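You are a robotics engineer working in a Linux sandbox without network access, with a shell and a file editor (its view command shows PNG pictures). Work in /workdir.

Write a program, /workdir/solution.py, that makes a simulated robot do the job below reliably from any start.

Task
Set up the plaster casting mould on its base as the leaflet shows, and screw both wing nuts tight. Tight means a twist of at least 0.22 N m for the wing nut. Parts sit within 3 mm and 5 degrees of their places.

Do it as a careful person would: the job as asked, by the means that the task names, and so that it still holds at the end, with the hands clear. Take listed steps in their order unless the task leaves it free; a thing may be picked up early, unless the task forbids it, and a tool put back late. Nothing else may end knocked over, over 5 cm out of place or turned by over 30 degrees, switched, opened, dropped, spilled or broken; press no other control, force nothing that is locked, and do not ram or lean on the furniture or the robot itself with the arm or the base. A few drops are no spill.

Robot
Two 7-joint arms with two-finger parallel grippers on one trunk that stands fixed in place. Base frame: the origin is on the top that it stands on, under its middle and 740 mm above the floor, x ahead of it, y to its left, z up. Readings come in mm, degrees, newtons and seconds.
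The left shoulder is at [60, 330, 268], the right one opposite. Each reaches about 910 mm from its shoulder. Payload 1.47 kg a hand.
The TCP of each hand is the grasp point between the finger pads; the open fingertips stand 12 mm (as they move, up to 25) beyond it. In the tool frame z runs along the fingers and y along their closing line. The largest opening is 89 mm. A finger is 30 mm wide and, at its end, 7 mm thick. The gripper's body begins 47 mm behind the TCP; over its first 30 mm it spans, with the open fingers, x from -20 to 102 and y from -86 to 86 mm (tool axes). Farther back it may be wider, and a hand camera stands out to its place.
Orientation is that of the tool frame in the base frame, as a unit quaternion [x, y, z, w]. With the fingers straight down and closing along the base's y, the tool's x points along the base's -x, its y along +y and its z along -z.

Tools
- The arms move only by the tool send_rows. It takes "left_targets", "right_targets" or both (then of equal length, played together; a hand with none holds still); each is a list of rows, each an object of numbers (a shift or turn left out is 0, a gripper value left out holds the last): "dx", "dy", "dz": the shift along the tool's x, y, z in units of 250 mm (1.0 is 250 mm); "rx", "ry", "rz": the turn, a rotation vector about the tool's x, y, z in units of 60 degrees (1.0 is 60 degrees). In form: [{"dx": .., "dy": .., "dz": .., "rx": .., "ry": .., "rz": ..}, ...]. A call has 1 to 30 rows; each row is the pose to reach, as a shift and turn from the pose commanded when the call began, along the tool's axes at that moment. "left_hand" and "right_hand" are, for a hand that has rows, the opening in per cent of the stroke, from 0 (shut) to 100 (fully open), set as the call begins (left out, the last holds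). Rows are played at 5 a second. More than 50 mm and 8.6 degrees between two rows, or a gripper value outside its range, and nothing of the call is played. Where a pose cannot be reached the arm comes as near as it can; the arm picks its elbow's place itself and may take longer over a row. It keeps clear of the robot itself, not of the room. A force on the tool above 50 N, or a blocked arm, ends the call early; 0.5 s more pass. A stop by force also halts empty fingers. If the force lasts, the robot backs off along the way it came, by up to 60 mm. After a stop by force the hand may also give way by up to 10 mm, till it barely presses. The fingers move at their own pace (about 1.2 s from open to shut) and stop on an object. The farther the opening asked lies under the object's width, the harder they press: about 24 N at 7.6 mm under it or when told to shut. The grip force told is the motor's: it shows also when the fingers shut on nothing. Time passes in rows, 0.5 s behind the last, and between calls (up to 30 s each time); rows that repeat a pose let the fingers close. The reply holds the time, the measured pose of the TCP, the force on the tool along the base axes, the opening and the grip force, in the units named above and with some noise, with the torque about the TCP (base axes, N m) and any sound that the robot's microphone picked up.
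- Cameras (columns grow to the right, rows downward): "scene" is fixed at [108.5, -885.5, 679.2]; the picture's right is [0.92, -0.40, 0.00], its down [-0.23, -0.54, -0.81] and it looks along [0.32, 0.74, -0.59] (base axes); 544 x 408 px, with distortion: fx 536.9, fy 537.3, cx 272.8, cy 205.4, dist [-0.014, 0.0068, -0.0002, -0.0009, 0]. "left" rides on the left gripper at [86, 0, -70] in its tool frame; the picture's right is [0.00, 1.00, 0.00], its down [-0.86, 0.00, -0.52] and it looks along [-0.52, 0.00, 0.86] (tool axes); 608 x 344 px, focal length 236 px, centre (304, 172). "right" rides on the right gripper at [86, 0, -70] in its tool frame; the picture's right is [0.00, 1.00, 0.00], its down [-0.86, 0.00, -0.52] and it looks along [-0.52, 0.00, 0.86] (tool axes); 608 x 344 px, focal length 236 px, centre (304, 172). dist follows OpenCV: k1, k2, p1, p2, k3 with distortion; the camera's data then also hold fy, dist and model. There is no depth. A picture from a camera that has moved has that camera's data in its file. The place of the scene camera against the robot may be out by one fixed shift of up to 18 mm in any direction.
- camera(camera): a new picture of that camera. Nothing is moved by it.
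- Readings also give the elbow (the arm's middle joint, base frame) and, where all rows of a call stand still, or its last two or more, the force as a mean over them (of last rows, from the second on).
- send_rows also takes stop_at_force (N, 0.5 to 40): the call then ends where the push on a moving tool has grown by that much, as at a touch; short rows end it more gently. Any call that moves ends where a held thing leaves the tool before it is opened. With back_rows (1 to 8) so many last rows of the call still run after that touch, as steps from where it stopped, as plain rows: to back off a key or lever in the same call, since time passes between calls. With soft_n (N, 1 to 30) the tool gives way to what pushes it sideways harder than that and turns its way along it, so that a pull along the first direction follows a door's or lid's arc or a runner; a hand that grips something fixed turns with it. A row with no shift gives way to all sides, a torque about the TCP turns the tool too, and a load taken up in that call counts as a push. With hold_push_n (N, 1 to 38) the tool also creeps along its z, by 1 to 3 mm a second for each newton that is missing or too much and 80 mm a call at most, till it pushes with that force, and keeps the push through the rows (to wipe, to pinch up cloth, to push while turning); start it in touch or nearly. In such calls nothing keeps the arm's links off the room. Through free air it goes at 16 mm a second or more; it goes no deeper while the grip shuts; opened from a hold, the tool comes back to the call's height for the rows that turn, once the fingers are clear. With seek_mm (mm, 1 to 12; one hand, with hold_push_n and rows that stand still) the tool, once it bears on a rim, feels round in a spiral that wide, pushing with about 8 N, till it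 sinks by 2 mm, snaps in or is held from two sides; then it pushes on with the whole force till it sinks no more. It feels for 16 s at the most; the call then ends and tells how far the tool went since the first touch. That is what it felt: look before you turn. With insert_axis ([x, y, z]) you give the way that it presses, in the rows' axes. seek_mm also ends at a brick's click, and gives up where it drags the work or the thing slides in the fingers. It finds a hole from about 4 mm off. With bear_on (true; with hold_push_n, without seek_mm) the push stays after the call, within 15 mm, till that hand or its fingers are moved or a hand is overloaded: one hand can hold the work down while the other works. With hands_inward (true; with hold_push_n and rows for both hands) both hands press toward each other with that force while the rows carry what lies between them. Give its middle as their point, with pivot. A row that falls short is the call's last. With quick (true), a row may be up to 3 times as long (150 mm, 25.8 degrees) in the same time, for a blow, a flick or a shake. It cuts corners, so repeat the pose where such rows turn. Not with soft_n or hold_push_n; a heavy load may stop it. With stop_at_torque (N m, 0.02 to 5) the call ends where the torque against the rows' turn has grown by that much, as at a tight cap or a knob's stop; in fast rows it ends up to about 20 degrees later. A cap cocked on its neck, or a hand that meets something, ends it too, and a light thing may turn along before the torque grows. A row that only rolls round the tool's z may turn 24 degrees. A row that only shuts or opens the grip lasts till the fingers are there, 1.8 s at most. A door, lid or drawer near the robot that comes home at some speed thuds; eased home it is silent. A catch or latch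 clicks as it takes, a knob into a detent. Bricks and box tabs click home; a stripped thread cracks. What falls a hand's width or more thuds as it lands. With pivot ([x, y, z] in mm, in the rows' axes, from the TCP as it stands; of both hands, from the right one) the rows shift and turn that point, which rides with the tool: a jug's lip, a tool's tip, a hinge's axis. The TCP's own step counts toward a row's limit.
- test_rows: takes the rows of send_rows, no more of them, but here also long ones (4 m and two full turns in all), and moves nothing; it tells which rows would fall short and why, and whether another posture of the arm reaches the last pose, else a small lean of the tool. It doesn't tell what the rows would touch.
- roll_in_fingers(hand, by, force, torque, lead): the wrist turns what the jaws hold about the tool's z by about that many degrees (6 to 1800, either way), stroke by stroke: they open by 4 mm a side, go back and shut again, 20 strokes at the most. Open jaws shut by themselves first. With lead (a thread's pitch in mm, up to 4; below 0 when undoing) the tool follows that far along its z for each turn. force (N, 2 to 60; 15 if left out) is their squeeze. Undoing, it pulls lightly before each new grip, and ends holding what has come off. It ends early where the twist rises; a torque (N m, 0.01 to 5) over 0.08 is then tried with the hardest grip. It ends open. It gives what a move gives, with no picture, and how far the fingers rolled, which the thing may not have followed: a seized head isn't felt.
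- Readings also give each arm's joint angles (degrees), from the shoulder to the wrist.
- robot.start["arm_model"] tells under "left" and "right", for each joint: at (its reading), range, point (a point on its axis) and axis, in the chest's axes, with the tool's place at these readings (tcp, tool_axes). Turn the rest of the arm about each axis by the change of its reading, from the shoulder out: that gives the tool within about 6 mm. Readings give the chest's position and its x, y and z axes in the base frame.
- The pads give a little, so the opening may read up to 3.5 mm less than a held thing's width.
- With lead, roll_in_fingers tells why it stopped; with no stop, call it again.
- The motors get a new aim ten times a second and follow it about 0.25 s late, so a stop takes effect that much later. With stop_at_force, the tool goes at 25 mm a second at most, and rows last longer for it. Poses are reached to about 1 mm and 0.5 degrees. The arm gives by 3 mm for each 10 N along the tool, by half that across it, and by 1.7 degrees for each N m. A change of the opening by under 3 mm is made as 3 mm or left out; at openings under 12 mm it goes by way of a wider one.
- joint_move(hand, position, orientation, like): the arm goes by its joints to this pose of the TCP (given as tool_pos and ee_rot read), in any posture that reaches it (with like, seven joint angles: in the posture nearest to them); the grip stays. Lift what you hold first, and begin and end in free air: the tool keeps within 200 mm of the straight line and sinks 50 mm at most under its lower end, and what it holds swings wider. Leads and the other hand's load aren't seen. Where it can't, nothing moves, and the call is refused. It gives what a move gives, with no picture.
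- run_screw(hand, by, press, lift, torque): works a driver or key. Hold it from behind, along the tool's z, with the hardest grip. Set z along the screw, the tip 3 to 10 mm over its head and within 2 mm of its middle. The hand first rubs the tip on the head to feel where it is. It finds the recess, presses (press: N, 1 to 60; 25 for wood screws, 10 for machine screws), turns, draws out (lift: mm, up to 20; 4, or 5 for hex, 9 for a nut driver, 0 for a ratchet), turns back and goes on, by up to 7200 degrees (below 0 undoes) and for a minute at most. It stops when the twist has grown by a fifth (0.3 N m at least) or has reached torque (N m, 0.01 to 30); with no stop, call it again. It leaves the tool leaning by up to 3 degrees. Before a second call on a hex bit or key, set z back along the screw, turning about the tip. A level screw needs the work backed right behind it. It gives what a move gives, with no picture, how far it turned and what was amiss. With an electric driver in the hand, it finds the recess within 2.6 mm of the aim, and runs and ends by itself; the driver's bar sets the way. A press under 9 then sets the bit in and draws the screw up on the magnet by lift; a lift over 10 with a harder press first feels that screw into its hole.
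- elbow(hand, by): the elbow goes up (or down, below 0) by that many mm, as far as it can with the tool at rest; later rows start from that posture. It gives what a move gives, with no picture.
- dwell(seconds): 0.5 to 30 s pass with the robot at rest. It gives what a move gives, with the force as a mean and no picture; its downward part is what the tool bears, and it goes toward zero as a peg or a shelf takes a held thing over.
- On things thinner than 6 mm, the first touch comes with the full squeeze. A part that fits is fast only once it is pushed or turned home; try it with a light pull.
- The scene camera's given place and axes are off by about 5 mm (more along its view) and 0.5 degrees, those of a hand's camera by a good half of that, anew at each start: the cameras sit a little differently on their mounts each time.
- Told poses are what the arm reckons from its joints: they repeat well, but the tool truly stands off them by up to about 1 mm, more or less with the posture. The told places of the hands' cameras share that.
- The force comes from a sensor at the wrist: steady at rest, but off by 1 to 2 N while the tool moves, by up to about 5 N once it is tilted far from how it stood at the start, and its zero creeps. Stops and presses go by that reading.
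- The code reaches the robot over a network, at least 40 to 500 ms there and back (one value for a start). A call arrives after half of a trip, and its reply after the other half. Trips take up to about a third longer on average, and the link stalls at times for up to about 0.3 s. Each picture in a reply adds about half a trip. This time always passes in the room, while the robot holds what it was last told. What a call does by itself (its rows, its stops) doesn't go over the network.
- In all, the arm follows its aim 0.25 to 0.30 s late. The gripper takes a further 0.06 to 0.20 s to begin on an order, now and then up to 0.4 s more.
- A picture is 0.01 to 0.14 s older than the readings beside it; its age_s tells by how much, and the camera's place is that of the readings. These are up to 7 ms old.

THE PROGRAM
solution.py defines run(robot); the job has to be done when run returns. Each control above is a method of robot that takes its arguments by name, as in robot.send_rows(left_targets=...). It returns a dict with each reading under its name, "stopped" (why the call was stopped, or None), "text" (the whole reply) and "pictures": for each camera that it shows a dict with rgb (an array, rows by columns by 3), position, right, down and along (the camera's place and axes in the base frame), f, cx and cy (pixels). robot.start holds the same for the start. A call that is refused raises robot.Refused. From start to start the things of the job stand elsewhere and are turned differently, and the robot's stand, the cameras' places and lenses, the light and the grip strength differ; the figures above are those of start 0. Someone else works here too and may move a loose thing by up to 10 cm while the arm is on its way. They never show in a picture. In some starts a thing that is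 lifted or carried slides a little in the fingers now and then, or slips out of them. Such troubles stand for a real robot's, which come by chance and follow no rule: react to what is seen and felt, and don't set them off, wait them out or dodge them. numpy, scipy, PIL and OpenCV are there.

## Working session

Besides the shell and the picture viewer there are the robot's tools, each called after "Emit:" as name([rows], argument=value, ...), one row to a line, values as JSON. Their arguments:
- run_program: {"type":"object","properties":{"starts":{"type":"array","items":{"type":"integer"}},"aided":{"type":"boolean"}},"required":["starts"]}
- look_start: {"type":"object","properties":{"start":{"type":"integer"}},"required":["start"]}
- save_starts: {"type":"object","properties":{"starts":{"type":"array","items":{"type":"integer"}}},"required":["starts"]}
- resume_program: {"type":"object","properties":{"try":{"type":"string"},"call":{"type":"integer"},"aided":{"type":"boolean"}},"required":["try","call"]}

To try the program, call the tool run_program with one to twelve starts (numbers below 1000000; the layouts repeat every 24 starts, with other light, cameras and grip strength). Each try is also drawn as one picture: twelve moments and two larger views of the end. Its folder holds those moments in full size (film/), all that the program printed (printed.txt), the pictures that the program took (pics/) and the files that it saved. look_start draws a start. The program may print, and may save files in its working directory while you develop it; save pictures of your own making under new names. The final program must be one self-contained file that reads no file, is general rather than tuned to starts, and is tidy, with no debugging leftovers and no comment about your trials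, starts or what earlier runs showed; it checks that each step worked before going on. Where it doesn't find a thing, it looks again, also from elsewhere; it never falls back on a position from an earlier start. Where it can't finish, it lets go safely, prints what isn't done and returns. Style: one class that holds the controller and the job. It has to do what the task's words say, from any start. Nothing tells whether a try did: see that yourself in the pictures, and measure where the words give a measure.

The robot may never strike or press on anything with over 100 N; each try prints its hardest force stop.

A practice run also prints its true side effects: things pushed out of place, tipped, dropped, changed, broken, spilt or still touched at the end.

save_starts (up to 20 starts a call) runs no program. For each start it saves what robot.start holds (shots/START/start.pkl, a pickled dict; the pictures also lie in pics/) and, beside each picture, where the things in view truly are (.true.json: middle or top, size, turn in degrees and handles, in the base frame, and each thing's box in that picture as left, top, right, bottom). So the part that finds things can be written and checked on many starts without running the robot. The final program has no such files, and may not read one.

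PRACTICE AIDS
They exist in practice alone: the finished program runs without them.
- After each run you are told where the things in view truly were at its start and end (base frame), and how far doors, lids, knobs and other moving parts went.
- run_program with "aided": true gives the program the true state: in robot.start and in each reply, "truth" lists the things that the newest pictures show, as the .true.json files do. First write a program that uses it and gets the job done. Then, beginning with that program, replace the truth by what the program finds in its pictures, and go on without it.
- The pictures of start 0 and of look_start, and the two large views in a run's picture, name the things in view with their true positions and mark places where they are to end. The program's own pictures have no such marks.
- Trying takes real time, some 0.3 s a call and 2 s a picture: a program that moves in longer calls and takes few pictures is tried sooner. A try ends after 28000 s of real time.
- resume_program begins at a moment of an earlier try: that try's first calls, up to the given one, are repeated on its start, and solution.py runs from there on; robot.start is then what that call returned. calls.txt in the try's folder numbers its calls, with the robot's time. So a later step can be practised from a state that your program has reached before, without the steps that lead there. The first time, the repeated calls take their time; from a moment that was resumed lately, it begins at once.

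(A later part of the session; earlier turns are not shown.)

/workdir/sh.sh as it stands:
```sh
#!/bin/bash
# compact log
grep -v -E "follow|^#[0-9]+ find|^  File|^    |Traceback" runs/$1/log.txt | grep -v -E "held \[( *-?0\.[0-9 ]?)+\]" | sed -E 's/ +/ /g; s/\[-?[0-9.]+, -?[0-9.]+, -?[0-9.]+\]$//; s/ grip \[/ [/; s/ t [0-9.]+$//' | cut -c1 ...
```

Emit:
run_program(starts=[110,112,114,116,126,111,117,119], aided=true)

```text
start 110: the program ran to its end; ended at 1347 s after 588 calls; force stops 0; side effects: none; picture: runs/034_start110/film.png
truly, at the start (base frame, mm): mould base middle [294.0, -255.0, 44.0], turned -92.0 degrees; pink bead mould middle [278.0, -50.0, 10.0], turned 6.0 degrees; blue dentil mould middle [163.0, 82.0, 10.0], turned -170.0 degrees; long board middle [417.0, -265.0, 31.0], turned -90.0 degrees; long board middle [457.0, -265.0, 31.0], turned -90.0 degrees; long board middle [497.0, -265.0, 31.0], turned -90.0 degrees; end board middle [280.0, -454.0, 28.0], turned 0.0 degrees; clamp block middle [411.0, -453.0, 27.0], turned 21.0 degrees; end board middle [280.0, -496.0, 28.0], turned 0.0 degrees; clamp block middle [471.0, -523.0, 27.0], turned -129.0 degrees; wing nut middle [90.0, -243.0, 8.0], turned 97.0 degrees; wing nut middle [411.0, -47.0, 8.0], turned 162.0 degrees; dimmer knob middle [320.0, 140.0, 7.0], turned -90.0 degrees; dimmer knob middle [260.0, 140.0, 7.0], turned -90.0 degrees; dimmer knob middle [320.0, 194.0, 7.0], turned -90.0 degrees; mould leaflet middle [624.0, -265.0, 133.0], turned -90.0 degrees
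truly, at the end (base frame, mm): mould base middle [294.0, -255.0, 44.0], turned -92.0 degrees; pink bead mould middle [266.0, -254.0, 28.0], turned -92.0 degrees; blue dentil mould middle [323.0, -256.0, 28.0], turned -92.0 degrees; long board middle [352.0, -257.0, 38.0], turned 88.0 degrees; long board middle [236.0, -253.0, 38.0], turned 88.0 degrees; long board middle [294.0, -255.0, 38.0], turned -92.0 degrees; end board middle [297.0, -184.0, 40.0], turned 178.0 degrees; clamp block middle [298.0, -159.0, 45.0], turned -92.0 degrees; end board middle [292.0, -325.0, 40.0], turned 178.0 degrees; clamp block middle [290.0, -351.0, 45.0], turned 88.0 degrees; wing nut middle [90.0, -243.0, 8.0], turned 97.0 degrees; wing nut middle [289.0, -367.0, 82.0], turned 42.0 degrees; grid frame middle [363.0, 394.0, 4.0], turned -90.0 degrees; cover plate middle [447.0, 387.0, 10.0], turned -90.0 degrees; dimmer knob middle [320.0, 194.0, 7.0], turned -90.0 degrees; dimmer knob middle [260.0, 194.0, 7.0], turned -90.0 degrees
END t 1346.3 real 985 cpu 309 setbacks 20 drops 0 Not set or not tight: wing nut

start 112: the program ran to its end; ended at 1326 s after 653 calls; force stops 0; side effects: none; picture: runs/034_start112/film.png
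truly, at the start (base frame, mm): mould base middle [226.0, -115.0, 44.0], turned 179.0 degrees; pink bead mould middle [415.0, 201.0, 10.0], turned -155.0 degrees; blue dentil mould middle [256.0, 152.0, 10.0], turned 7.0 degrees; long board middle [417.0, -115.0, 31.0], turned -90.0 degrees; long board middle [457.0, -115.0, 31.0], turned -90.0 degrees; long board middle [497.0, -115.0, 31.0], turned -90.0 degrees; end board middle [280.0, -304.0, 28.0], turned 0.0 degrees; clamp block middle [457.0, -256.0, 27.0], turned 143.0 degrees; end board middle [280.0, -346.0, 28.0], turned 0.0 degrees; clamp block middle [447.0, -410.0, 27.0], turned 17.0 degrees; wing nut middle [447.0, 22.0, 8.0], turned -158.0 degrees; wing nut middle [88.0, 165.0, 8.0], turned 120.0 degrees; mould leaflet middle [624.0, -115.0, 133.0], turned -90.0 degrees
truly, at the end (base frame, mm): mould base middle [224.0, -113.0, 44.0], turned 179.0 degrees; pink bead mould middle [224.0, -142.0, 28.0], turned 178.0 degrees; blue dentil mould middle [225.0, -84.0, 28.0], turned 179.0 degrees; long board middle [223.0, -171.0, 38.0], turned -2.0 degrees; long board middle [226.0, -55.0, 38.0], turned 179.0 degrees; long board middle [224.0, -113.0, 38.0], turned -1.0 degrees; end board middle [154.0, -111.0, 40.0], turned 89.0 degrees; clamp block middle [127.0, -111.0, 45.0], turned -2.0 degrees; end board middle [294.0, -115.0, 40.0], turned -91.0 degrees; clamp block middle [321.0, -115.0, 45.0], turned 178.0 degrees; wing nut middle [112.0, -111.0, 82.0], turned 64.0 degrees; wing nut middle [336.0, -116.0, 82.0], turned 136.0 degrees; grid frame middle [363.0, 544.0, 4.0], turned -90.0 degrees; cover plate middle [447.0, 537.0, 10.0], turned -90.0 degrees; switch leaflet middle [624.0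, 540.0, 133.0], turned -90.0 degrees
END t 1325.7 real 930 cpu 158 setbacks 2 drops 0 The mould is set up and both wing nuts are tight.

start 114: the program ran to its end; ended at 1173 s after 528 calls; force stops 0; side effects: none; picture: runs/034_start114/film.png
truly, at the start (base frame, mm): mould base middle [208.0, -114.0, 44.0], turned 6.0 degrees; pink bead mould middle [158.0, 38.0, 10.0], turned -7.0 degrees; long board middle [417.0, -115.0, 31.0], turned -90.0 degrees; long board middle [457.0, -115.0, 31.0], turned -90.0 degrees; long board middle [497.0, -115.0, 31.0], turned -90.0 degrees; end board middle [280.0, -304.0, 28.0], turned 0.0 degrees; clamp block middle [408.0, -291.0, 27.0], turned -83.0 degrees; end board middle [280.0, -346.0, 28.0], turned 0.0 degrees; clamp block middle [483.0, -278.0, 27.0], turned 63.0 degrees; wing nut middle [302.0, 209.0, 8.0], turned 40.0 degrees; wing nut middle [378.0, 229.0, 8.0], turned -77.0 degrees; mould leaflet middle [624.0, -115.0, 133.0], turned -90.0 degrees
truly, at the end (base frame, mm): mould base middle [208.0, -114.0, 44.0], turned 5.0 degrees; pink bead mould middle [206.0, -85.0, 28.0], turned -175.0 degrees; blue dentil mould middle [212.0, -143.0, 28.0], turned 5.0 degrees; long board middle [209.0, -114.0, 38.0], turned 5.0 degrees; long board middle [203.0, -56.0, 38.0], turned 5.0 degrees; long board middle [214.0, -172.0, 38.0], turned 5.0 degrees; end board middle [139.0, -120.0, 40.0], turned 96.0 degrees; clamp block middle [112.0, -123.0, 45.0], turned 5.0 degrees; end board middle [279.0, -107.0, 40.0], turned 95.0 degrees; clamp block middle [304.0, -106.0, 45.0], turned -175.0 degrees; wing nut middle [320.0, -104.0, 82.0], turned -113.0 degrees; wing nut middle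 [97.0, -125.0, 82.0], turned -98.0 degrees; dimmer knob middle [320.0, 290.0, 7.0], turned -90.0 degrees; dimmer knob middle [260.0, 290.0, 7.0], turned -90.0 degrees; switch leaflet middle [624.0, 540.0, 133.0], turned -90.0 degrees
END t 1173.2 real 797 cpu 109 setbacks 0 drops 0 The mould is set up and both wing nuts are tight.

start 116: the program ran to its end; ended at 1108 s after 534 calls; force stops 0; side effects: none; picture: runs/034_start116/film.png
truly, at the start (base frame, mm): mould base middle [282.0, -174.0, 44.0], turned -79.0 degrees; blue dentil mould middle [283.0, 106.0, 10.0], turned -2.0 degrees; long board middle [417.0, -165.0, 31.0], turned -90.0 degrees; long board middle [457.0, -165.0, 31.0], turned -90.0 degrees; long board middle [497.0, -165.0, 31.0], turned -90.0 degrees; end board middle [280.0, -354.0, 28.0], turned 0.0 degrees; clamp block middle [220.0, -433.0, 27.0], turned -169.0 degrees; end board middle [280.0, -396.0, 28.0], turned 0.0 degrees; clamp block middle [451.0, -319.0, 27.0], turned -27.0 degrees; wing nut middle [419.0, 63.0, 8.0], turned 51.0 degrees; wing nut middle [120.0, -78.0, 8.0], turned 132.0 degrees; mould leaflet middle [624.0, -181.0, 133.0], turned -90.0 degrees
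truly, at the end (base frame, mm): mould base middle [282.0, -175.0, 44.0], turned -80.0 degrees; pink bead mould middle [253.0, -180.0, 28.0], turned -80.0 degrees; blue dentil mould middle [311.0, -170.0, 28.0], turned 100.0 degrees; long board middle [225.0, -186.0, 38.0], turned -80.0 degrees; long board middle [282.0, -175.0, 38.0], turned -80.0 degrees; long board middle [339.0, -164.0, 38.0], turned 100.0 degrees; end board middle [270.0, -105.0, 40.0], turned -169.0 degrees; clamp block middle [265.0, -80.0, 45.0], turned -80.0 degrees; end board middle [295.0, -244.0, 40.0], turned 11.0 degrees; clamp block middle [300.0, -271.0, 45.0], turned 100.0 degrees; wing nut middle [302.0, -286.0, 82.0], turned -138.0 degrees; wing nut middle [262.0, -65.0, 82.0], turned 54.0 degrees; dimmer knob middle [320.0, 294.0, 7.0], turned -90.0 degrees; grid frame middle [363.0, 494.0, 4.0], turned -90.0 degrees; cover plate middle [447.0, 487.0, 10.0], turned -90.0 degrees; dimmer knob middle [320.0, 240.0, 7.0], turned -90.0 degrees
END t 1108.1 real 759 cpu 120 setbacks 1 drops 0 The mould is set up and both wing nuts are tight.

start 126: the program ran to its end; ended at 978 s after 517 calls; force stops 0; side effects: none; picture: runs/034_start126/film.png
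truly, at the start (base frame, mm): mould base middle [224.0, -51.0, 44.0], turned -22.0 degrees; pink bead mould middle [307.0, 238.0, 10.0], turned -2.0 degrees; blue dentil mould middle [175.0, 136.0, 10.0], turned -13.0 degrees; long board middle [417.0, -115.0, 31.0], turned -90.0 degrees; long board middle [457.0, -115.0, 31.0], turned -90.0 degrees; long board middle [497.0, -115.0, 31.0], turned -90.0 degrees; end board middle [280.0, -304.0, 28.0], turned 0.0 degrees; clamp block middle [445.0, -314.0, 27.0], turned 48.0 degrees; end board middle [280.0, -346.0, 28.0], turned 0.0 degrees; clamp block middle [192.0, -254.0, 27.0], turned 23.0 degrees; wing nut middle [473.0, 96.0, 8.0], turned -147.0 degrees; wing nut middle [344.0, -223.0, 8.0], turned 169.0 degrees; mould leaflet middle [621.0, -95.0, 133.0], turned -90.0 degrees
truly, at the end (base frame, mm): mould base middle [224.0, -52.0, 44.0], turned -22.0 degrees; pink bead mould middle [213.0, -79.0, 28.0], turned 158.0 degrees; blue dentil mould middle [236.0, -25.0, 28.0], turned -22.0 degrees; long board middle [203.0, -106.0, 38.0], turned 158.0 degrees; long board middle [247.0, 1.0, 38.0], turned -22.0 degrees; long board middle [225.0, -52.0, 38.0], turned -22.0 degrees; end board middle [290.0, -79.0, 40.0], turned -112.0 degrees; clamp block middle [314.0, -88.0, 45.0], turned 158.0 degrees; end board middle [160.0, -25.0, 40.0], turned 68.0 degrees; clamp block middle [136.0, -15.0, 45.0], turned -23.0 degrees; wing nut middle [328.0, -94.0, 82.0], turned 118.0 degrees; wing nut middle [121.0, -9.0, 82.0], turned 81.0 degrees; dimmer knob middle [260.0, 344.0, 7.0], turned -90.0 degrees; dimmer knob middle [320.0, 290.0, 7.0], turned -90.0 degrees; dimmer knob middle [260.0, 290.0, 7.0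], turned -90.0 degrees; switch leaflet middle [624.0, 540.0, 133.0], turned -90.0 degrees
END t 977.5 real 696 cpu 104 setbacks 0 drops 0 The mould is set up and both wing nuts are tight.

start 111: the program ran to its end; ended at 1655 s after 885 calls; force stops 0; side effects: none; picture: runs/034_start111/film.png
truly, at the start (base frame, mm): mould base middle [222.0, -137.0, 44.0], turned -177.0 degrees; pink bead mould middle [350.0, 104.0, 10.0], turned 6.0 degrees; blue dentil mould middle [55.0, 107.0, 10.0], turned -163.0 degrees; long board middle [417.0, -115.0, 31.0], turned -90.0 degrees; long board middle [457.0, -115.0, 31.0], turned -90.0 degrees; long board middle [497.0, -115.0, 31.0], turned -90.0 degrees; end board middle [280.0, -304.0, 28.0], turned 0.0 degrees; clamp block middle [338.0, -397.0, 27.0], turned -145.0 degrees; end board middle [280.0, -346.0, 28.0], turned 0.0 degrees; clamp block middle [434.0, -386.0, 27.0], turned 167.0 degrees; wing nut middle [490.0, 21.0, 8.0], turned 106.0 degrees; wing nut middle [384.0, 33.0, 8.0], turned 41.0 degrees; mould leaflet middle [623.0, -108.0, 133.0], turned -91.0 degrees
truly, at the end (base frame, mm): mould base middle [222.0, -138.0, 44.0], turned -177.0 degrees; pink bead mould middle [221.0, -109.0, 28.0], turned -177.0 degrees; blue dentil mould middle [224.0, -167.0, 28.0], turned -177.0 degrees; long board middle [223.0, -138.0, 38.0], turned -177.0 degrees; long board middle [220.0, -80.0, 38.0], turned 3.0 degrees; long board middle [226.0, -196.0, 38.0], turned -177.0 degrees; end board middle [152.0, -142.0, 40.0], turned 93.0 degrees; clamp block middle [319.0, -133.0, 45.0], turned -176.0 degrees; end board middle [294.0, -134.0, 40.0], turned 93.0 degrees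; clamp block middle [126.0, -143.0, 45.0], turned 3.0 degrees; wing nut middle [334.0, -131.0, 82.0], turned 141.0 degrees; wing nut middle [111.0, -144.0, 82.0], turned -38.0 degrees; dimmer knob middle [260.0, 290.0, 7.0], turned -90.0 degrees; cover plate middle [447.0, 537.0, 10.0], turned -90.0 degrees; switch leaflet middle [624.0, 540.0, 133.0], turned -90.0 degrees
END t 1655.0 real 1230 cpu 294 setbacks 8 drops 0 The mould is set up and both wing nuts are tight.

start 117: the program ran to its end; ended at 987 s after 531 calls; force stops 0; side effects: none; picture: runs/034_start117/film.png
truly, at the start (base frame, mm): mould base middle [254.0, -193.0, 44.0], turned -93.0 degrees; pink bead mould middle [432.0, 125.0, 10.0], turned -30.0 degrees; blue dentil mould middle [161.0, 76.0, 10.0], turned -4.0 degrees; long board middle [417.0, -215.0, 31.0], turned -90.0 degrees; long board middle [457.0, -215.0, 31.0], turned -90.0 degrees; long board middle [497.0, -215.0, 31.0], turned -90.0 degrees; end board middle [280.0, -404.0, 28.0], turned 0.0 degrees; clamp block middle [442.0, -424.0, 27.0], turned 131.0 degrees; end board middle [280.0, -446.0, 28.0], turned 0.0 degrees; clamp block middle [346.0, -498.0, 27.0], turned 141.0 degrees; wing nut middle [386.0, -64.0, 8.0], turned -55.0 degrees; wing nut middle [280.0, 10.0, 8.0], turned -109.0 degrees; mould leaflet middle [623.0, -227.0, 133.0], turned -91.0 degrees; dimmer knob middle [320.0, 190.0, 7.0], turned -90.0 degrees; dimmer knob middle [320.0, 244.0, 7.0], turned -90.0 degrees
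truly, at the end (base frame, mm): mould base middle [254.0, -189.0, 44.0], turned -93.0 degrees; pink bead mould middle [226.0, -187.0, 28.0], turned 87.0 degrees; blue dentil mould middle [284.0, -190.0, 28.0], turned -93.0 degrees; long board middle [255.0, -189.0, 38.0], turned 87.0 degrees; long board middle [197.0, -186.0, 38.0], turned 87.0 degrees; long board middle [313.0, -192.0, 38.0], turned 87.0 degrees; end board middle [251.0, -259.0, 40.0], turned -3.0 degrees; clamp block middle [250.0, -285.0, 45.0], turned 87.0 degrees; end board middle [259.0, -118.0, 40.0], turned -3.0 degrees; clamp block middle [260.0, -92.0, 45.0], turned -93.0 degrees; wing nut middle [248.0, -301.0, 82.0], turned 43.0 degrees; wing nut middle [260.0, -77.0, 82.0], turned -14.0 degrees; grid frame middle [363.0, 444.0, 4.0], turned -90.0 degrees; dimmer knob middle [320.0, 244.0, 7.0], turned -90.0 degrees; dimmer knob middle [260.0, 244.0, 7.0], turned -90.0 degrees; dimmer knob middle [320.0, 190.0, 7.0], turned -90.0 degrees
END t 987.0 real 748 cpu 133 setbacks 1 drops 0 The mould is set up and both wing nuts are tight.

start 119: the program ran to its end; ended at 956 s after 515 calls; force stops 0; side effects: none; picture: runs/034_start119/film.png
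truly, at the start (base frame, mm): mould base middle [246.0, -102.0, 44.0], turned 164.0 degrees; pink bead mould middle [171.0, 94.0, 10.0], turned 30.0 degrees; blue dentil mould middle [438.0, 236.0, 10.0], turned 176.0 degrees; long board middle [417.0, -115.0, 31.0], turned -90.0 degrees; long board middle [457.0, -115.0, 31.0], turned -90.0 degrees; long board middle [497.0, -115.0, 31.0], turned -90.0 degrees; end board middle [280.0, -304.0, 28.0], turned 0.0 degrees; clamp block middle [481.0, -283.0, 27.0], turned 94.0 degrees; end board middle [280.0, -346.0, 28.0], turned 0.0 degrees; clamp block middle [461.0, -368.0, 27.0], turned 106.0 degrees; wing nut middle [482.0, 109.0, 8.0], turned -86.0 degrees; wing nut middle [426.0, 76.0, 8.0], turned -12.0 degrees; mould leaflet middle [625.0, -108.0, 133.0], turned -90.0 degrees
truly, at the end (base frame, mm): mould base middle [245.0, -102.0, 44.0], turned 164.0 degrees; pink bead mould middle [237.0, -130.0, 28.0], turned -16.0 degrees; blue dentil mould middle [254.0, -74.0, 28.0], turned 164.0 degrees; long board middle [262.0, -46.0, 38.0], turned -16.0 degrees; long board middle [229.0, -158.0, 38.0], turned -16.0 degrees; long board middle [246.0, -102.0, 38.0], turned -16.0 degrees; end board middle [314.0, -121.0, 40.0], turned 74.0 degrees; clamp block middle [338.0, -129.0, 45.0], turned 164.0 degrees; end board middle [178.0, -82.0, 40.0], turned 74.0 degrees; clamp block middle [153.0, -74.0, 45.0], turned -17.0 degrees; wing nut middle [138.0, -71.0, 82.0], turned -60.0 degrees; dimmer knob middle [320.0, 344.0, 7.0], turned -90.0 degrees; dimmer knob middle [260.0, 344.0, 7.0], turned -90.0 degrees; dimmer knob middle [320.0, 290.0, 7.0], turned -90.0 degrees; dimmer knob middle [260.0, 290.0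, 7.0], turned -90.0 degrees; grid frame middle [363.0, 544.0, 4.0], turned -90.0 degrees
END t 955.9 real 688 cpu 107 setbacks 0 drops 0 The mould is set up and both wing nuts are tight.
```

```bash
cd /workdir; ./sh.sh 034_start110 600 | cut -c1-600 | head -60
```

```text
TAKE blue mould left [ 0. -0. 25. 0. -0. 180.] gap 69 cost 5.3 #33 | #46 held [ 1.2 0. -0.4 -0. -0.1 0.1] | #50 peck 0.4  | #54 OK[ 1. -1.1 1.5 0. -0.3 -0.1] q0.72
TAKE pink mould left [-0. 0. 31. 0. -0. 0.] gap 69 cost 12.3 #54 | #72 peck 3.3  | #76 OK[-0.5 -0.5 0.8 0. 0.1 0.1] q0.70
TAKE long board right [ 0. -0. 54. 0. -0. 180.] gap 31 cost 7.4 #76 | #95 peck 0.1  | #96 firm 0.1  | #99 OK[ 0.5 0.1 0.9 -0. -0.3 0.2] q0.47
TAKE long board right [ 0. -0. 54. 0. -0. 180.] gap 31 cost 9.4 #99 | #119 peck 3.9  | #120 firm 4.0  | #121 wiggle 1.5  | #122 firm -0.1  | #125 OK[-0.1 0.7 0.5 0. 0.1 0. ] q0.60
TAKE long board right [ 0. -0. 54. 0. -0. 180.] gap 31 cost 5.4 #125 | #130 FIND long board [ 416.9 -265.9 6. 90. ] tilt0 0.60 [0.6 0.59] | #145 peck 0.2  | #146 firm 0.2  | #149 OK[-0.2 0.5 -0.1 0. 0.3 0.3] q0.47
TAKE end board right [-29. 0. 49. 0. -0. 0.] gap 31 cost 9.0 #149 | #169 peck -0.1  | #170 firm 0.1  | #173 OK[-0.5 -0.6 0.1 0. -0.1 -0.1] q0.50
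TAKE end board right [ 29. -0. 49. 0. -0. 180.] gap 31 cost 8.6 #173 | #193 peck -0.3  | #194 firm -0.4  | #197 OK[-0.7 -0.2 0. 0. 0.1 -0. ] q0.50
TAKE clamp right [ 6. -0. 59. 0. -0. 180.] gap 46 cost 5.7 #197 | #215 peck 0.3  | #218 OK[ 0.5 -0.3 0.3 -0. 0.3 -0. ] q0.65
TAKE clamp right [ 6. -0. 59. 0. -0. 180.] gap 46 cost 5.6 #218 | #236 peck 0.2  | #239 OK[0. 0.1 0.4 0.1 0.5 0.4] q0.65
TAKE wing nut right [ 0. 21. 21. -35. -35. -85.] gap 43 cost 27.1 #239 |  REFUSED joint_move it found no way there; nothing moved
TAKE wing nut right [ 0. 17. 16. -70. 70. 69.] gap 58 cost 5.4 #241 | #254 held [-1.1 -0.1 -0.1 -0. 0. 0.1]
TAKE wing nut right [ 0. -0. 27. 0. -0. 180.] gap 38 cost 6.1 #260 | #266 FIND wing nut [285.4 40.4 0. -89.9] tilt0 0.66 [0.66 0.5 ] | #277 peck 0.3  | #278 stroke [ 289.7 -366.2 105.2 -90.6] [-2.0, 0.4, 2.9] [-0.01, 0.02, 0.02] 16.0 | #283 stroke [ 290.1 -366.5 103.2 -91.6] [-2.4, 1.2, 2.9] [-0.03, 0.07, 0.03] 16.0 | #288 stroke [ 289.9 -366.4 102.2 -91.6] [0.0, 5.3, -0.4] [0.01, -0.02, 0.02] 16.0 | #293 stroke [ 289.8 -366.5 101.3 -91.5] [-1.6, 2.6, -0.7] [-0.05, -0.04, 0.03] 16.0 | #298 stroke [ 289.5 -366.5 101.3 -91.7] [-0.6, 1.0, -0.2] [-0.14, -0.01, 0.01] 16.0 | #303 stroke [ 289.6 -367
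TAKE wing nut right [ 0. 21. 21. -35. -35. -85.] gap 43 cost 27.1 #375 |  REFUSED joint_move it found no way there; nothing moved
TAKE wing nut right [ 0. 22. 10. 30. 110. 110.] gap 41 cost 18.2 #377 |  REFUSED joint_move it found no way there; nothing moved
TAKE wing nut right [ 0. 21. 21. -35. -35. -85.] gap 43 cost 35.2 #378 |  REFUSED joint_move it found no way there; nothing moved
TAKE wing nut right [ 0. 22. 10. 30. 110. 110.] gap 41 cost 26.3 #379 |  REFUSED joint_move it found no way there; nothing moved
TAKE wing nut right [ 0. 21. 21. -35. -35. -85.] gap 43 cost 43.3 #380 |  REFUSED joint_move it found no way there; nothing moved
TAKE wing nut right [ 0. 22. 10. 30. 110. 110.] gap 41 cost 34.4 #381 |  REFUSED joint_move it found no way there; nothing moved | #382 LOSE wing nut [ 80.2 -243.1 8. 93.9] | Setback: no grip on the wing nut is within reach | #391 FIND wing nut [ 80.4 -244.4 8. 98.3] tilt90 0.85 [0.84 0.84] | #391 LOSE wing nut [ 80.4 -244.4 8. 98.3] | Setback: no grip on the wing nut is within reach |  REFUSED joint_move it found no way there; nothing moved |  REFUSED joint_move it found no way there; nothing moved |  REFUSED joint_move it found no way there; nothing moved | #401 FIND wing nut [ 80.2 -244. 8.
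TAKE wing nut right [ 6. 21. 10. -85. 35. -35.] gap 41 cost 29.4 #431
TAKE wing nut right [ 6. 21. 10. -85. 35. -35.] gap 41 cost 36.3 #433
TAKE wing nut right [ 6. 21. 10. -85. 35. -35.] gap 41 cost 43.2 #435 | #437 LOSE wing nut [ 80.2 -244.2 9. 97.7] | Setback: no grip on the wing nut is within reach |  REFUSED joint_move it found no way there; nothing moved | #446 FIND wing nut [ 80.5 -244.3 8.1 -82.2] tilt91 0.84 [0.84 0.84] | #446 LOSE wing nut [ 80.5 -244.3 8.1 -82.2] | Setback: no grip on the wing nut is within reach | #454 FIND wing nut [ 80.2 -244. 8.3 -83.4] tilt91 0.83 [0.83 0.83] | #454 LOSE wing nut [ 80.2 -244. 8.3 -83.4] | Setback: no grip on the wing nut is within reach | #462 FIND wing nut [ 80.4 -244.3 8. 97.6] 
```

```bash
cd /workdir && for s in 112 116 117; do echo "== $s"; ./sh.sh 034_start$s 900 | grep -E "Setback|wiggle|HANDOVER" | cut -c1-900; done
```

```text
== 112
TAKE blue mould left [ 0. -0. 25. 0. -0. 180.] gap 69 cost 5.3 #33 | #46 held [ 1.9 -1.8 0. 0. -0. 0.2] | #50 peck 11.0  | #54 peck 11.9  | #58 peck 5.9  | #62 peck 10.6  | #66 peck 11.7  | #70 peck 11.8  | #74 peck 11.5  | #78 peck 9.4  | #82 peck 11.2  | #86 peck 11.5  | #90 peck 10.3  | #94 peck 11.2  | #98 peck 11.1  | #102 peck 11.1  | #106 peck 11.2  | #110 peck 10.0  | #114 peck 10.9  | #118 peck 10.7  | #122 peck 10.9  | Setback: the blue mould doesn't go into its place
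TAKE wing nut left [ -0. 21. 21. -35. -35. -85.] gap 58 cost 17.1 #344 |  #356 t=740.7 send_rows ['stopped in row 7 (left hand): the held thing left the tool; the commanded pose is now the measured one'] | #356 LOSE wing nut [ 79.4 159.6 162.5 120. ] | Setback: the wing nut slipped out of the fingers |  REFUSED joint_move it found no way there; nothing moved | #369 FIND wing nut [125.3 116.2 8.2 9.2] tilt92 1.04 [1.04 1.04]
== 116
TAKE wing nut right [ 0. 17. 16. -69. 69. 69.] gap 58 cost 4.8 #244 |  #255 t=556.3 send_rows ['stopped in row 7 (right hand): the held thing left the tool; the commanded pose is now the measured one'] | #255 LOSE wing nut [411.2 69.2 166.4 52.7] | Setback: the wing nut slipped out of the fingers | #270 FIND wing nut [439.5 155.5 -0.1 167.9] tilt0 0.95 [0.68 0.64]
== 117
TAKE long board left [ 0. -0. 54. 0. -0. 180.] gap 31 cost 6.7 #76 | #90 held [-1.6 0.1 -0.2 -0. -0.1 0.1] | #94 peck 24.2  | #98 peck 0.1  | #99 firm 0.0  | #102 OK[ 4.6 0.1 3.5 0. -0.3 -0.2] q0.48 | #102 LOSE long board [ 254.7 -193.1 13.6 -92.6] | Setback: the long board doesn't seem to sit in its place | #116 FIND base [ 254.6 -192.7 0.4 87.5] tilt0 0.83 [0.83 0.83] | #116 FIND long board [ 255. -193.5 12.6 87.5] tilt0 0.76 [0.76 0.76] | #116 INSPECT []
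TAKE long board right [ 0. -0. 54. 0. -0. 180.] gap 31 cost 8.9 #116 | #135 peck 3.7  |  #136 t=291.9 send_rows ["right hand out of reach, approached as far as the arm can: row 3 (row 3: the arm would meet the robot's body; by 5.0 m | #136 firm 3.8  |  #137 t=294.1 send_rows ["right hand out of reach, approached as far as the arm can: row 8 (row 8: the arm would meet the robot's body; by 1.0 m | #137 wiggle 1.8  |  #138 t=295.1 send_rows ["right hand out of reach, approached as far as the arm can: row 2 (row 2: the arm would meet the robot's body; by 4.0 m | #138 firm 1.9  | #141 OK[1.2 0.3 0.5 0. 0.2 0.1] q0.47
TAKE end board right [-29. -0. 49. 0. -0. 180.] gap 31 cost 9.4 #189 | #203 held [-1.3 -0. 0. 0. 0. -0. ] | #207 peck 20.0  | #208 firm 20.0  | #209 wiggle 19.0  | #210 firm -0.5  | #213 OK[ 0.1 0.1 0.4 -0. 0.1 0.4] q0.54
```

```bash
cd /workdir && ./sh.sh 034_start111 1500 | sed -E 's/\| #[0-9]+ stroke \[[^]]*\] \[[^]]*\] \[[^]]*\] [0-9.]+ //g' | cut -c1-1100; ./sh.sh 034_start112 1100 | head -4 | tail -2
```

```text
TAKE blue mould right [ 25. -0. 25. 0. -0. 180.] gap 69 cost 11.0 #33 |  REFUSED joint_move it found no way there; nothing moved
TAKE blue mould right [25. 0. 25. 0. -0. 0.] gap 69 cost 11.6 #35 |  REFUSED joint_move it found no way there; nothing moved
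TAKE blue mould left [25. 0. 25. 0. -0. 0.] gap 69 cost 12.4 #36 | #53 peck 6.7  | #57 peck 7.0  | #61 peck 6.9  | #65 peck 7.0  | #69 peck 6.8  | #73 peck 6.9  | #77 peck 6.6  | #81 peck 6.7  | #85 peck 6.6  | #89 peck 6.6  | #93 peck 6.6  | #97 peck 6.6  | #101 peck 6.5  | #105 peck 6.6  | #109 peck 6.6  | #113 peck 6.5  | #117 peck 6.5  | #121 peck 6.3  | #125 peck 6.4  | Setback: the blue mould doesn't go into its place
TAKE blue mould left [ 25. -0. 25. 0. -0. 180.] gap 69 cost 11.6 #132 | #138 FIND blue mould [ 55.5 105.2 0.1 17. ] tilt0 0.67 [0.67 0.5 ] | #149 peck 6.0  | #153 peck 5.8  | #157 peck 6.1  | #161 peck 6.1  | #165 peck 6.3  | #169 peck 6.1  | #173 peck 6.4  | #177 peck 6.0  | #181 peck 6.2  | #185 peck 6.0  | #189 peck 6.1  | #193 peck 6.0  | #197 peck 6.0  | #201 peck 6.0  | #205 peck 6.1  | #209 peck 6.0  | #213 peck 6.1  | #217 peck 6.0  | #221 peck 6.1  | Setback: the blue mould doesn't go into its place
TAKE blue mould left [ 8. 0. 29. 0. 20. 0.] gap 69 cost 11.7 #228 |  #242 t=408.6 send_rows ['heard: thud', 'stopped in row 3 (left hand): the held thing left the tool; the commanded pose is now the measured one'] | #242 LOSE blue mould [ 261.9 -164.1 111.3 3.7] | Setback: the blue mould slipped out of the fingers | #256 FIND base [ 221.8 -137. 0.6 3.3] tilt0 0.83 [0.65 0.65] | #256 FIND blue mould [ 261. -166.8 23.7 -177.3] tilt15 0.87 [0.87 0.87] | #256 INSPECT []
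TAKE blue mould left [-0. 0. 31. 0. -0. 0.] gap 69 cost 8.6 #256 | #270 held [-0.3 -0. 3.5 -0. 0.5 -0.1] |  #271 t=476.4 send_rows ['stopped in row 4 (left hand): the held thing left the tool; the commanded pose is now the measured one'] | #271 LOSE blue mould [204.4 90.1 76.4 -90.1] | Setback: the blue mould slipped out of the fingers | #285 FIND blue mould [209. 89.4 0.4 -93.9] tilt0 0.90 [0.9 0.9]
TAKE blue mould left [ 0. -0. 25. 0. -0. 180.] gap 69 cost 5.2 #285 |  #296 t=528.4 joint_move ['heard: thud', 'stopped (left hand): the held thing left the tool; the commanded pose is now the measured one'] | #296 LOSE blue mould [218.8 45.1 201.5 -75.5] | Setback: the blue mould slipped out of the fingers | #309 FIND base [ 224.2 -138.1 0.6 3.4] tilt0 0.83 [0.83 0.83] | #309 FIND blue mould [208.5 63.9 0.2 98.6] tilt0 0.89 [0.89 0.89]
TAKE blue mould right [ 0. -0. 25. 0. -0. 180.] gap 69 cost 7.8 #309 | #327 peck 0.1  | #331 OK[-1. -0.5 -0. -0. 0. 0.1] q0.67
TAKE pink mould right [-0. 0. 31. 0. -0. 0.] gap 69 cost 11.6 #331 |  #342 t=633.9 send_rows ['stopped in row 5 (right hand): the held thing left the tool; the commanded pose is now the measured one'] | #342 LOSE pink mould [349.9 102.3 118.3 5.6] | Setback: the pink mould slipped out of the fingers | #356 FIND pink mould [351.3 102.5 0.4 5.6] tilt0 0.92 [0.92 0.92]
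TAKE pink mould left [ 0. -0. 31. 0. -0. 180.] gap 69 cost 11.6 #356 | #373 peck 3.6  | #377 OK[ 0.8 -1. 0.9 -0. 0.2 0.2] q0.70
TAKE long board left [ 0. -0. 54. 0. -0. 180.] gap 31 cost 6.4 #377 | #395 peck -0.2  | #396 firm -0.3  | #399 OK[ 0.9 -0.5 0.3 0. 0.1 -0.1] q0.48
TAKE long board left [ 0. -0. 54. 0. -0. 180.] gap 31 cost 6.5 #399 | #413 held [ 0.3 -0. 6.9 0. -0.6 -0.2] | #422 peck 3.9  | #423 firm 1.6  | #424 wiggle -0.4  | #425 firm -0.8  | #428 OK[1.4 0.3 0.1 0.1 0.6 0. ] q0.51
TAKE long board left [ 0. -0. 54. 0. -0. 180.] gap 31 cost 5.4 #428 | #448 peck 4.4  | #449 firm 4.3  | #450 wiggle -0.1  | #451 firm -0.2  | #454 OK[ 0.7 -1. 0.6 -0. 0.2 -0.2] q0.44
TAKE end board right [ 29. -0. 49. 0. -0. 180.] gap 31 cost 10.3 #454 | #473 peck 19.3  | #474 firm -0.5  | #477 OK[-0.2 1.2 0.1 -0. -0.2 -0. ] q0.62
TAKE end board right [ 29. -0. 49. 0. -0. 180.] gap 31 cost 8.9 #477 | #493 held [ 0.1 -0. 0.7 0. 1.3 -0. ] | #495 peck 19.3  | #496 firm -1.1  | #499 OK[ 0.3 -1.3 0.5 -0.1 -0.3 0. ] q0.62
TAKE clamp right [ 6. 0. 59. 0. -0. 0.] gap 46 cost 7.8 #499 | #515 held [ 0. -0.3 -0.1 -0. 0.1 1. ] | #517 peck 8.1  | #518 firm -0.3  | #521 OK[-0.3 0.6 0.3 -0.3 0.4 -0.6] q0.49
TAKE clamp right [ 6. 0. 59. 0. -0. 0.] gap 46 cost 5.6 #521 | #539 peck 68.9  | #540 seek 61.4  | #541 firm 0.1  | #544 OK[ 0.3 0.2 -0. -0. -0.2 0.4] q0.69
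TAKE wing nut right [ 0. 17. 16. -69. 69. 69.] gap 58 cost 4.7 #544 |  #561 t=1055.8 send_rows ['stopped in row 2 (right hand): the held thing left the tool; the commanded pose is now the measured one'] | #561 LOSE wing nut [320.1 17.4 30.7 -0. ] | Setback: the wing nut slipped out of the fingers | #576 FIND base [ 224.1 -138.3 0.5 3.3] tilt0 0.79 [0.79 0.4 ] | #576 FIND wing nut [321.6 11. -0. -0.7] tilt0 0.99 [0.99 0.99] | #576 INSPECT [0.89 0.79 0.81 0.78 0.8 0.85 0.86]
TAKE wing nut right [-0. 0. 27. 0. -0. 0.] gap 38 cost 13.7 #576 | #594 peck 7.5  | #595 seek 7.7  |  #596 t=1144.4 send_rows ['the right tool went since the first touch: [1.0, -1.0, -8.0]', 'stopped in row 4 (right hand): it sank and bears again, or  | #596 seek -0.1  | #661 twist [-0.04 -0.01 0. 0.01] | #666 twist [-0.02 -0.02 -0.06 0. ] | #667 stroke [ 110
TAKE wing nut right [ -0. 17. 16. -69. -69. -69.] gap 58 cost 5.9 #689 | #703 held [-0.4 -0.1 -0. 0. 0. 1. ]
TAKE wing nut right [ -0. 17. 16. -69. 69. 69.] gap 58 cost 4.7 #709 | #724 held [-0.5 0.3 0. 0. 0. 1. ]
TAKE wing nut right [-0. 0. 27. 0. -0. 0.] gap 38 cost 5.6 #728
TAKE wing nut right [ 0. -0. 27. 0. -0. 180.] gap 38 cost 6.1 #732 | #737 FIND wing nut [319.5 18.2 -0. -17.5] tilt0 0.04 [] | #737 LOSE wing nut [319. 19.3 -0. -16.6] | Setback: the wing nut is not where it was | #751 FIND base [ 223.2 -138.7 0.5 3.3] tilt0 0.80 [0.8 0.41] | #751 FIND wing nut [250. 2.7 -0. 151.4] tilt0 0.97 [0.97 0.97] | #751 INSPECT [0.89 0.79 0.81 0.78 0.8 0.85 0.86]
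TAKE wing nut left [ 0. -0. 27. 0. -0. 180.] gap 38 cost 6.0 #751 | #768 peck 8.7  | #769 seek 8.5  |  #770 t=1479.1 send_rows ['the left tool went since the first touch: [-0.8, 1.1, -8.0]', 'stopped in row 4 (left hand): it sank and bears again, or is | #770 seek 0.1  | #835 twist [-0.04 -0.06 -0.05 -0.04] | #840 twist [-0
TAKE blue mould left [-0. 0. 25. 0. -0. 0.] gap 69 cost 5.3 #129 | #142 held [ 0.2 0.1 5.1 -0. -1.1 0.1] | #146 peck 0.0  | #150 OK[ 0.6 -0.8 0.3 0. -0. -0.1] q0.66
TAKE pink mould left [-0. 0. 31. 0. -0. 0.] gap 69 cost 11.6 #150
```

```bash
cd /workdir && cat t57.py; cat t53.py; cat lg.py; cat tr.py
```

```text
from lg import *
for run in sys.argv[1:]:
    f=open(run+'/log.pkl','rb'); seen=set(); last=None
    while True:
        try: name,kw,rep=pickle.load(f)
        except EOFError: break
        if isinstance(rep,dict) and 'left_joint angles' in rep: last=rep
        if isinstance(rep,str):
            key=(kw['hand'],*np.round(np.array(kw['position'])/10))
            if key in seen or len(seen)>7: continue
            seen.add(key); R=Rotation.from_quat(kw['orientation']).as_matrix(); h=kw['hand']
            print(run[-3:],h[0],np.round(kw['position']).astype(int),'z',R[:,2].round(1),'x',R[:,0].round(1),np.round(kw['like']).astype(int),'from',np.round(last[h+'_joint angles']).astype(int))
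from t48 import *
run=sys.argv[1]; a,b=map(int,sys.argv[2:4])
job,V=views_of(short('runs/'+run,b+30)); calib(job,V)
W=[v for v in V if a<=v.n<=b]
print([ (t['name'],t['centre'],t['yaw'],t['tilt'],t['foot_top_z']) for t in W[0].truth if sys.argv[4] in t['name']])
tile([draw(v,crop=False,scale=1.25,gamma=1.4) for v in W[:4]],2)
import pickle,time,json,glob,sys,os
exec(open('src/vis.py').read()+open('src/arm.py').read()+open('src/job.py').read())
np.set_printoptions(precision=2,suppress=True,linewidth=200)
def load(run):
    out=[]; f=open(os.path.join(run if '/' in run else 'runs/'+run,'log.pkl'),'rb')
    while True:
        try: name,kw,rep=pickle.load(f)
        except EOFError: return out
        if isinstance(rep,dict) and rep.get('pictures'):
            for p in rep['pictures'].values(): p['rgb']=cv2.imdecode(p['rgb'],1)
        out.append((name,kw,rep))
class Fake:
    class Refused(Exception): pass
    def __init__(s,log): s.log=log; s.i=1; s.start=log[0][2]; s.n=0; s.truth=s.start.get('truth')
    def __getattr__(s,name):
        def call(**kw):
            n,k,rep=s.log[s.i]; s.i+=1; s.n+=1
            assert n==name,(n,name,s.i)
            if isinstance(rep,str): raise s.Refused(rep)
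            if name=='camera': s.truth=rep.get('truth')
            return rep
        return call
def views_of(log,misfit=None):
    job=MouldSetter(Fake(log)); out=[]; last=log[0][2]
    for i,(n,kw,rep) in enumerate(log):
        if n=='camera':
            h=kw['camera']
            if h not in job.bench: job.bench[h]=bench_colour([rep['pictures'][h],log[0][2]['pictures'][h]])
            v=make_view(rep['pictures'][h],job.bench[h],job.camera[h],(misfit or job.misfit)[h],last[h+'_finger_gap']); v.hand=h; v.truth=rep.get('truth'); v.i=i; v.n=sum(not isinstance(r[2],str) for r in log[1:i+1]); out.append(v)
        elif isinstance(rep,dict) and 'left_finger_gap' in rep: last=rep
    return job,out
def draw(view,items=(),scale=3,crop=True,pad=20,gamma=1.2,size=None,blockers=()):
    im=np.clip(255*(view.rgb[...,::-1]/255)**(1/gamma),0,255).astype(np.uint8)
    P=[]
    for shape,pose in items:
        p,a,o,*_=edges_in_view(view,shape,pose,blockers)
        P.append((project(view,carry(pose,p)),o))
    lo=np.array([0,0]);hi=np.array(im.shape[1::-1])
    if crop and P:
        allp=np.vstack([p for p,o in P])
        if len(allp): lo=np.maximum(allp.min(0)-pad,0).astype(int); hi=np.minimum(allp.max(0)+pad,hi).astype(int)
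    if size: scale=min(size[0]/(hi-lo)[0],size[1]/(hi-lo)[1])
    im=cv2.resize(im[lo[1]:hi[1],lo[0]:hi[0]],None,fx=scale,fy=scale,interpolation=cv2.INTER_CUBIC)
    for p,o in P:
        for q,k in zip(p,o):
            c=((q-lo+0.5)*scale-0.5); cv2.circle(im,(int(round(c[0])),int(round(c[1]))),1 if scale>2 else 0,(255,255,0) if k else (255,0,255),-1)
    if size:
        out=np.zeros((size[1],size[0],3),np.uint8); h,w=min(im.shape[0],size[1]),min(im.shape[1],size[0]); out[:h,:w]=im[:h,:w]; im=out
    return im
def tile(ims,cols,out='v/a.png',labels=None):
    ims=[i.copy() for i in ims]
    if labels:
        for i,l in zip(ims,labels): cv2.putText(i,str(l),(3,12),0,0.42,(0,255,255),1)
    while len(ims)%cols: ims.append(ims[0]*0)
    cv2.imwrite(out,np.vstack([np.hstack(ims[i:i+cols]) for i in range(0,len(ims),cols)]))
def ps(T): return np.r_[T[:3,3],heading(T)]

TNAME={'mould base':'base','pink bead mould':'pink','blue dentil mould':'blue','long board':'long','end board':'end','clamp block':'clamp','wing nut':'nut','mould leaflet':'leaflet'}
def true_pose(t):
    n=TNAME.get(t['name']); c=t['centre']; z=t['foot_top_z'][0]
    T=shift(c[0],c[1],z)@turn(Z,t['yaw'])
    if n=='clamp': T=T@shift(-16)
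    if n=='nut' and t['tilt']>80: T=T@shift(0,10,8)@turn(X,90)
    return n,T
def all_truth(V):
    d={}
    for v in V:
        for t in v.truth or []: d[(t['name'],tuple(t['centre']))]=t
    return [true_pose(t) for t in d.values() if t['name'] in TNAME]

def calib(job,V,verbose=False):
    for h in HANDS:
        W=[v for v in V[:6] if v.hand==h]; job.adjust(h,W,rough_misfit(W))
    if verbose: print(*[step_of(job.misfit[h]).round(1) for h in HANDS])
    for v in V: v.pose=v.told@job.misfit[v.hand]
    p=locate_resting(V[:6],FOOT,propose(V[:6],FOOT,np.eye(4),((0,-680),(620,400)),1)[0],())
    for h in HANDS:
        job.adjust(h,[v for v in V[:12] if v.hand==h],job.misfit[h],Record(kind=FOOT,pose=p))
    for v in V: v.pose=v.told@job.misfit[v.hand]
    return {h:p for h in HANDS}

def fat(d): return Record(**dict(d,maps={},backdrops=[],tones=[np.float32(t) for t in d['tones']],rgb=np.float32(d['rgb']),light=np.float32(d['rgb'])**GAMMA,clear=np.float32(d['clear'])))
KN={k.name:k for k in KINDS}
def dataset(which,pat='*'):
    for f in sorted(glob.glob('data/%s.pkl'%pat)):
        for row in pickle.load(open(f,'rb'))[which]:
            yield tuple(fat(x) if isinstance(x,dict) and 'rgb' in x else KN[x] if i==1 else x for i,x in enumerate(row))

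def staged(run):
    """a job after take_stock, cached"""
    log=load(run); job,V=views_of(log); job.overview=V[:6]; f='data/stock_%s.pk'%os.path.basename(run)
    if not os.path.exists(f):
        calib(job,V)
        job.fixtures=[(LEAFLET,p) for p in find_leaflets(V[:6])]
        job.spot(job.base)
        for part in job.parts: job.spot(part)
        pickle.dump((job.misfit,[p for s,p in job.fixtures],job.base.pose,[p.pose for p in job.parts]),open(f,'wb'))
    job.misfit,leaf,job.base.pose,P=pickle.load(open(f,'rb'))
    for v in V: v.pose=v.told@job.misfit[v.hand]
    for p,q in zip(job.parts,P): p.pose=q
    job.fixtures=[(LEAFLET,p) for p in leaf]+[(RACK, raised(p.pose, 0)) for p in job.parts if p.kind in (LONG, END) and p.pose is not None]
    return job,V
from lg import *
def trace(run,a,b,hand,j=False):
    n=0
    for name,kw,rep in load(run)[1:]:
        if isinstance(rep,str): continue
        n+=1
        if a<=n<=b:
            if name=='camera': print(n,'cam',[(t['name'][:6],t['centre'],t['yaw'],t['tilt']) for t in rep.get('truth') or [] if 'nut' in t['name'] or 'base' in t['name']])
            elif name=='test_rows': print(n,'test',rep['text'][:150])
            else:
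                R=Rotation.from_quat(rep[hand+'_ee_rot']).as_matrix(); rows=kw.get(hand+'_targets')
                r=(np.array(list(rows[-1].values()))*np.repeat([250,60],3)).round(1) if rows else ''
                print(n,name[:5],r,rep[hand+'_tool_pos'],'yaw %.1f tilt %.1f'%(heading(R),np.degrees(np.arccos(-R[2,2]))),rep[hand+'_finger_gap'],rep[hand+'_wrist_force'],rep[hand+'_wrist_torque'][2],(rep['stopped'] or '')[:40],np.round(rep[hand+'_joint angles']) if j else '')
if __name__=='__main__': trace(sys.argv[1],int(sys.argv[2]),int(sys.argv[3]),sys.argv[4],len(sys.argv)>5)
```

```bash
cd /workdir && cat t68.py; export OMP_NUM_THREADS=1 OPENBLAS_NUM_THREADS=1; sed -n '/TAKE blue mould left/,/#62/p' runs/034_start111/log.txt | head -30 | cut -c1-160; sed -n '/TAKE blue mould left/,/#62/p' runs/034_start112/log.txt | head -24 | cut -c1-160
```

```text
from lg import *
# true offset of the held board from its seat (base axes) at each touch
run=sys.argv[1]; a,b=map(int,sys.argv[2:4]); name=sys.argv[4]
n=0; rel=None; last=None
for nm,kw,rep in load(run)[1:]:
    if isinstance(rep,str): continue
    n+=1
    if n<a and nm not in ("camera","test_rows"): last=rep
    if not a<=n<=b or nm=='test_rows': continue
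    if nm=='camera':
        h=kw['camera']; T=rep['truth']; base=[t for t in T if 'base' in t['name']][0]; B=shift(*base['centre'][:2])@turn(Z,base['yaw'])
        t=max([t for t in T if name in t['name']],key=lambda t:t['centre'][2]); rel=np.array(t['centre'])-last[h+'_tool_pos']
        print(n,'cam base',base['centre'][:2],base['yaw'],'part yaw',wrap(t['yaw']-base['yaw'],180),'tilt',t['tilt'],'longs',[(*carry(inverse(B),u['centre']).round(1).tolist(),u['tilt']) for u in T if 'long' in u['name'] and u['centre'][0]<400])
    else:
        last=rep
        if rel is not None: print(n,'   ',carry(inverse(B),rel+rep[h+'_tool_pos']).round(1),rep[h+'_wrist_force'],'STOP' if rep['stopped'] else '')
TAKE blue mould left grip [25.  0. 25.  0. -0.  0.] gap 69 cost 12.4 #36
#40    follow [ 56.3 106.    0.   16.9] -0.00 blue mould [0.88 0.88 0.62]
#42    follow [ 54.8 106.2   0.   16.7] 0.08 blue mould [0.74 0.73 0.73]
#49 held [-0.1 -0.  -0.3 -0.   0.1 -0.2]
#49    follow [ 224.7 -136.5    0.1    3.5] -0.00 base [0.76 0.76 0.76]
#51 held [-0.  -0.  -0.3 -0.  -0.1  0.1]
#51    follow [ 224.7 -136.3    0.1    3.6] -0.00 base [0.8  0.77 0.77]
#53 peck short 6.7 [-0.2, 0.6, 0.6]
#55 held [ 0.   0.  -0.2  0.  -0.1 -0. ]
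#55    follow [ 228.5 -136.1    0.2    3.7] 0.00 base [0.8  0.77 0.77]
#57 peck short 7.0 [0.2, 0.4, 0.3]
#59 held [ 0.  0. -0.  0. -0. -0.]
#59    follow [ 232.  -135.4    0.2    3.7] 0.00 base [0.77 0.76 0.75]
#61 peck short 6.9 [0.1, 0.2, 0.2]
#63 held [-0. -0. -0.  0. -0. -0.]
#63    follow [ 234.1 -135.6    0.3    3.7] 0.00 base [0.79 0.78 0.75]
#65 peck short 7.0 [0.0, 0.1, 0.5]
#67 held [ 0. -0. -0.  0. -0.  0.]
#67    follow [ 235.6 -135.8    0.3    3.7] 0.01 base [0.81 0.78 0.78]
#69 peck short 6.8 [0.5, 0.5, 0.3]
#71 held [ 0.  0. -0.  0. -0. -0.]
#71    follow [ 238.4 -135.5    0.3    3.7] 0.00 base [0.81 0.78 0.77]
#73 peck short 6.9 [0.4, 0.0, 0.5]
#75 held [-0. -0.  0.  0.  0.  0.]
#75    follow [ 240.3 -135.2    0.3    3.7] -0.00 base [0.81 0.78 0.78]
#77 peck short 6.6 [0.8, 0.2, 0.2]
#79 held [-0.  0.  0.  0. -0. -0.]
#79    follow [ 243.3 -135.3    0.4    3.7] 0.00 base [0.8  0.78 0.76]
#81 peck short 6.7 [0.1, 0.0, 0.1]
#83 held [ 0. -0.  0.  0. -0.  0.]
TAKE blue mould left grip [  0.  -0.  25.   0.  -0. 180.] gap 69 cost 5.3 #33
#37    follow [254.1 153.   -0.    7.3] -0.00 blue mould [0.87 0.87 0.56]
#39    follow [255.  154.    0.    7.4] 0.19 blue mould [0.89 0.89 0.6 ]
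#46 held [ 1.9 -1.8  0.   0.  -0.   0.2]
#46    follow [ 228.9 -112.9   -0.1   -0.5] -0.00 base [0.78 0.77 0.77]
#48 held [ 0. -0.  0.  0.  0.  0.]
#48    follow [ 227.  -114.1   -0.    -0.5] 0.04 base [0.81 0.81 0.81]
#50 peck short 11.0 [-0.8, 0.8, 0.1]
#52 held [ 0.1  0.1  0.   0.  -0.  -0.1]
#52    follow [ 227.2 -113.8   -0.    -0.4] 0.00 base [0.78 0.77 0.77]
#54 peck short 11.9 [-0.5, 0.3, 0.5]
#56 held [ 0.   0.   0.1  0.  -0.   0. ]
#56    follow [ 226.7 -113.9    0.    -0.4] -0.00 base [0.79 0.78 0.78]
#58 peck short 5.9 [-0.3, -1.6, 0.2]
#60 held [ 0.  -0.  -0.   0.  -0.1  0.1]
#60    follow [ 227.  -112.3    0.1   -0.3] -0.00 base [0.78 0.78 0.78]
#62 peck short 10.6 [-1.1, 0.1, 0.3]
TAKE blue mould left grip [-0.  0. 25.  0. -0.  0.] gap 69 cost 5.3 #129
#133    follow [255.5 153.8   0.    7.2] -0.00 blue mould [0.88 0.88 0.55]
#135    follow [255.6 153.8   0.    7.2] 0.00 blue mould [0.9  0.9  0.64]
#142 held [ 0.2  0.1  5.1 -0.  -1.1  0.1]
#142    follow [ 226.3 -111.4    0.3   -0.6] -0.00 base [0.79 0.77 0.77]
#144 held [ 0.  -0.1 -0.1 -0.   0.1 -0.1]
#144    follow [ 226.2 -111.4    0.3   -0.5] 0.01 base [0.78 0.78 0.73]
```

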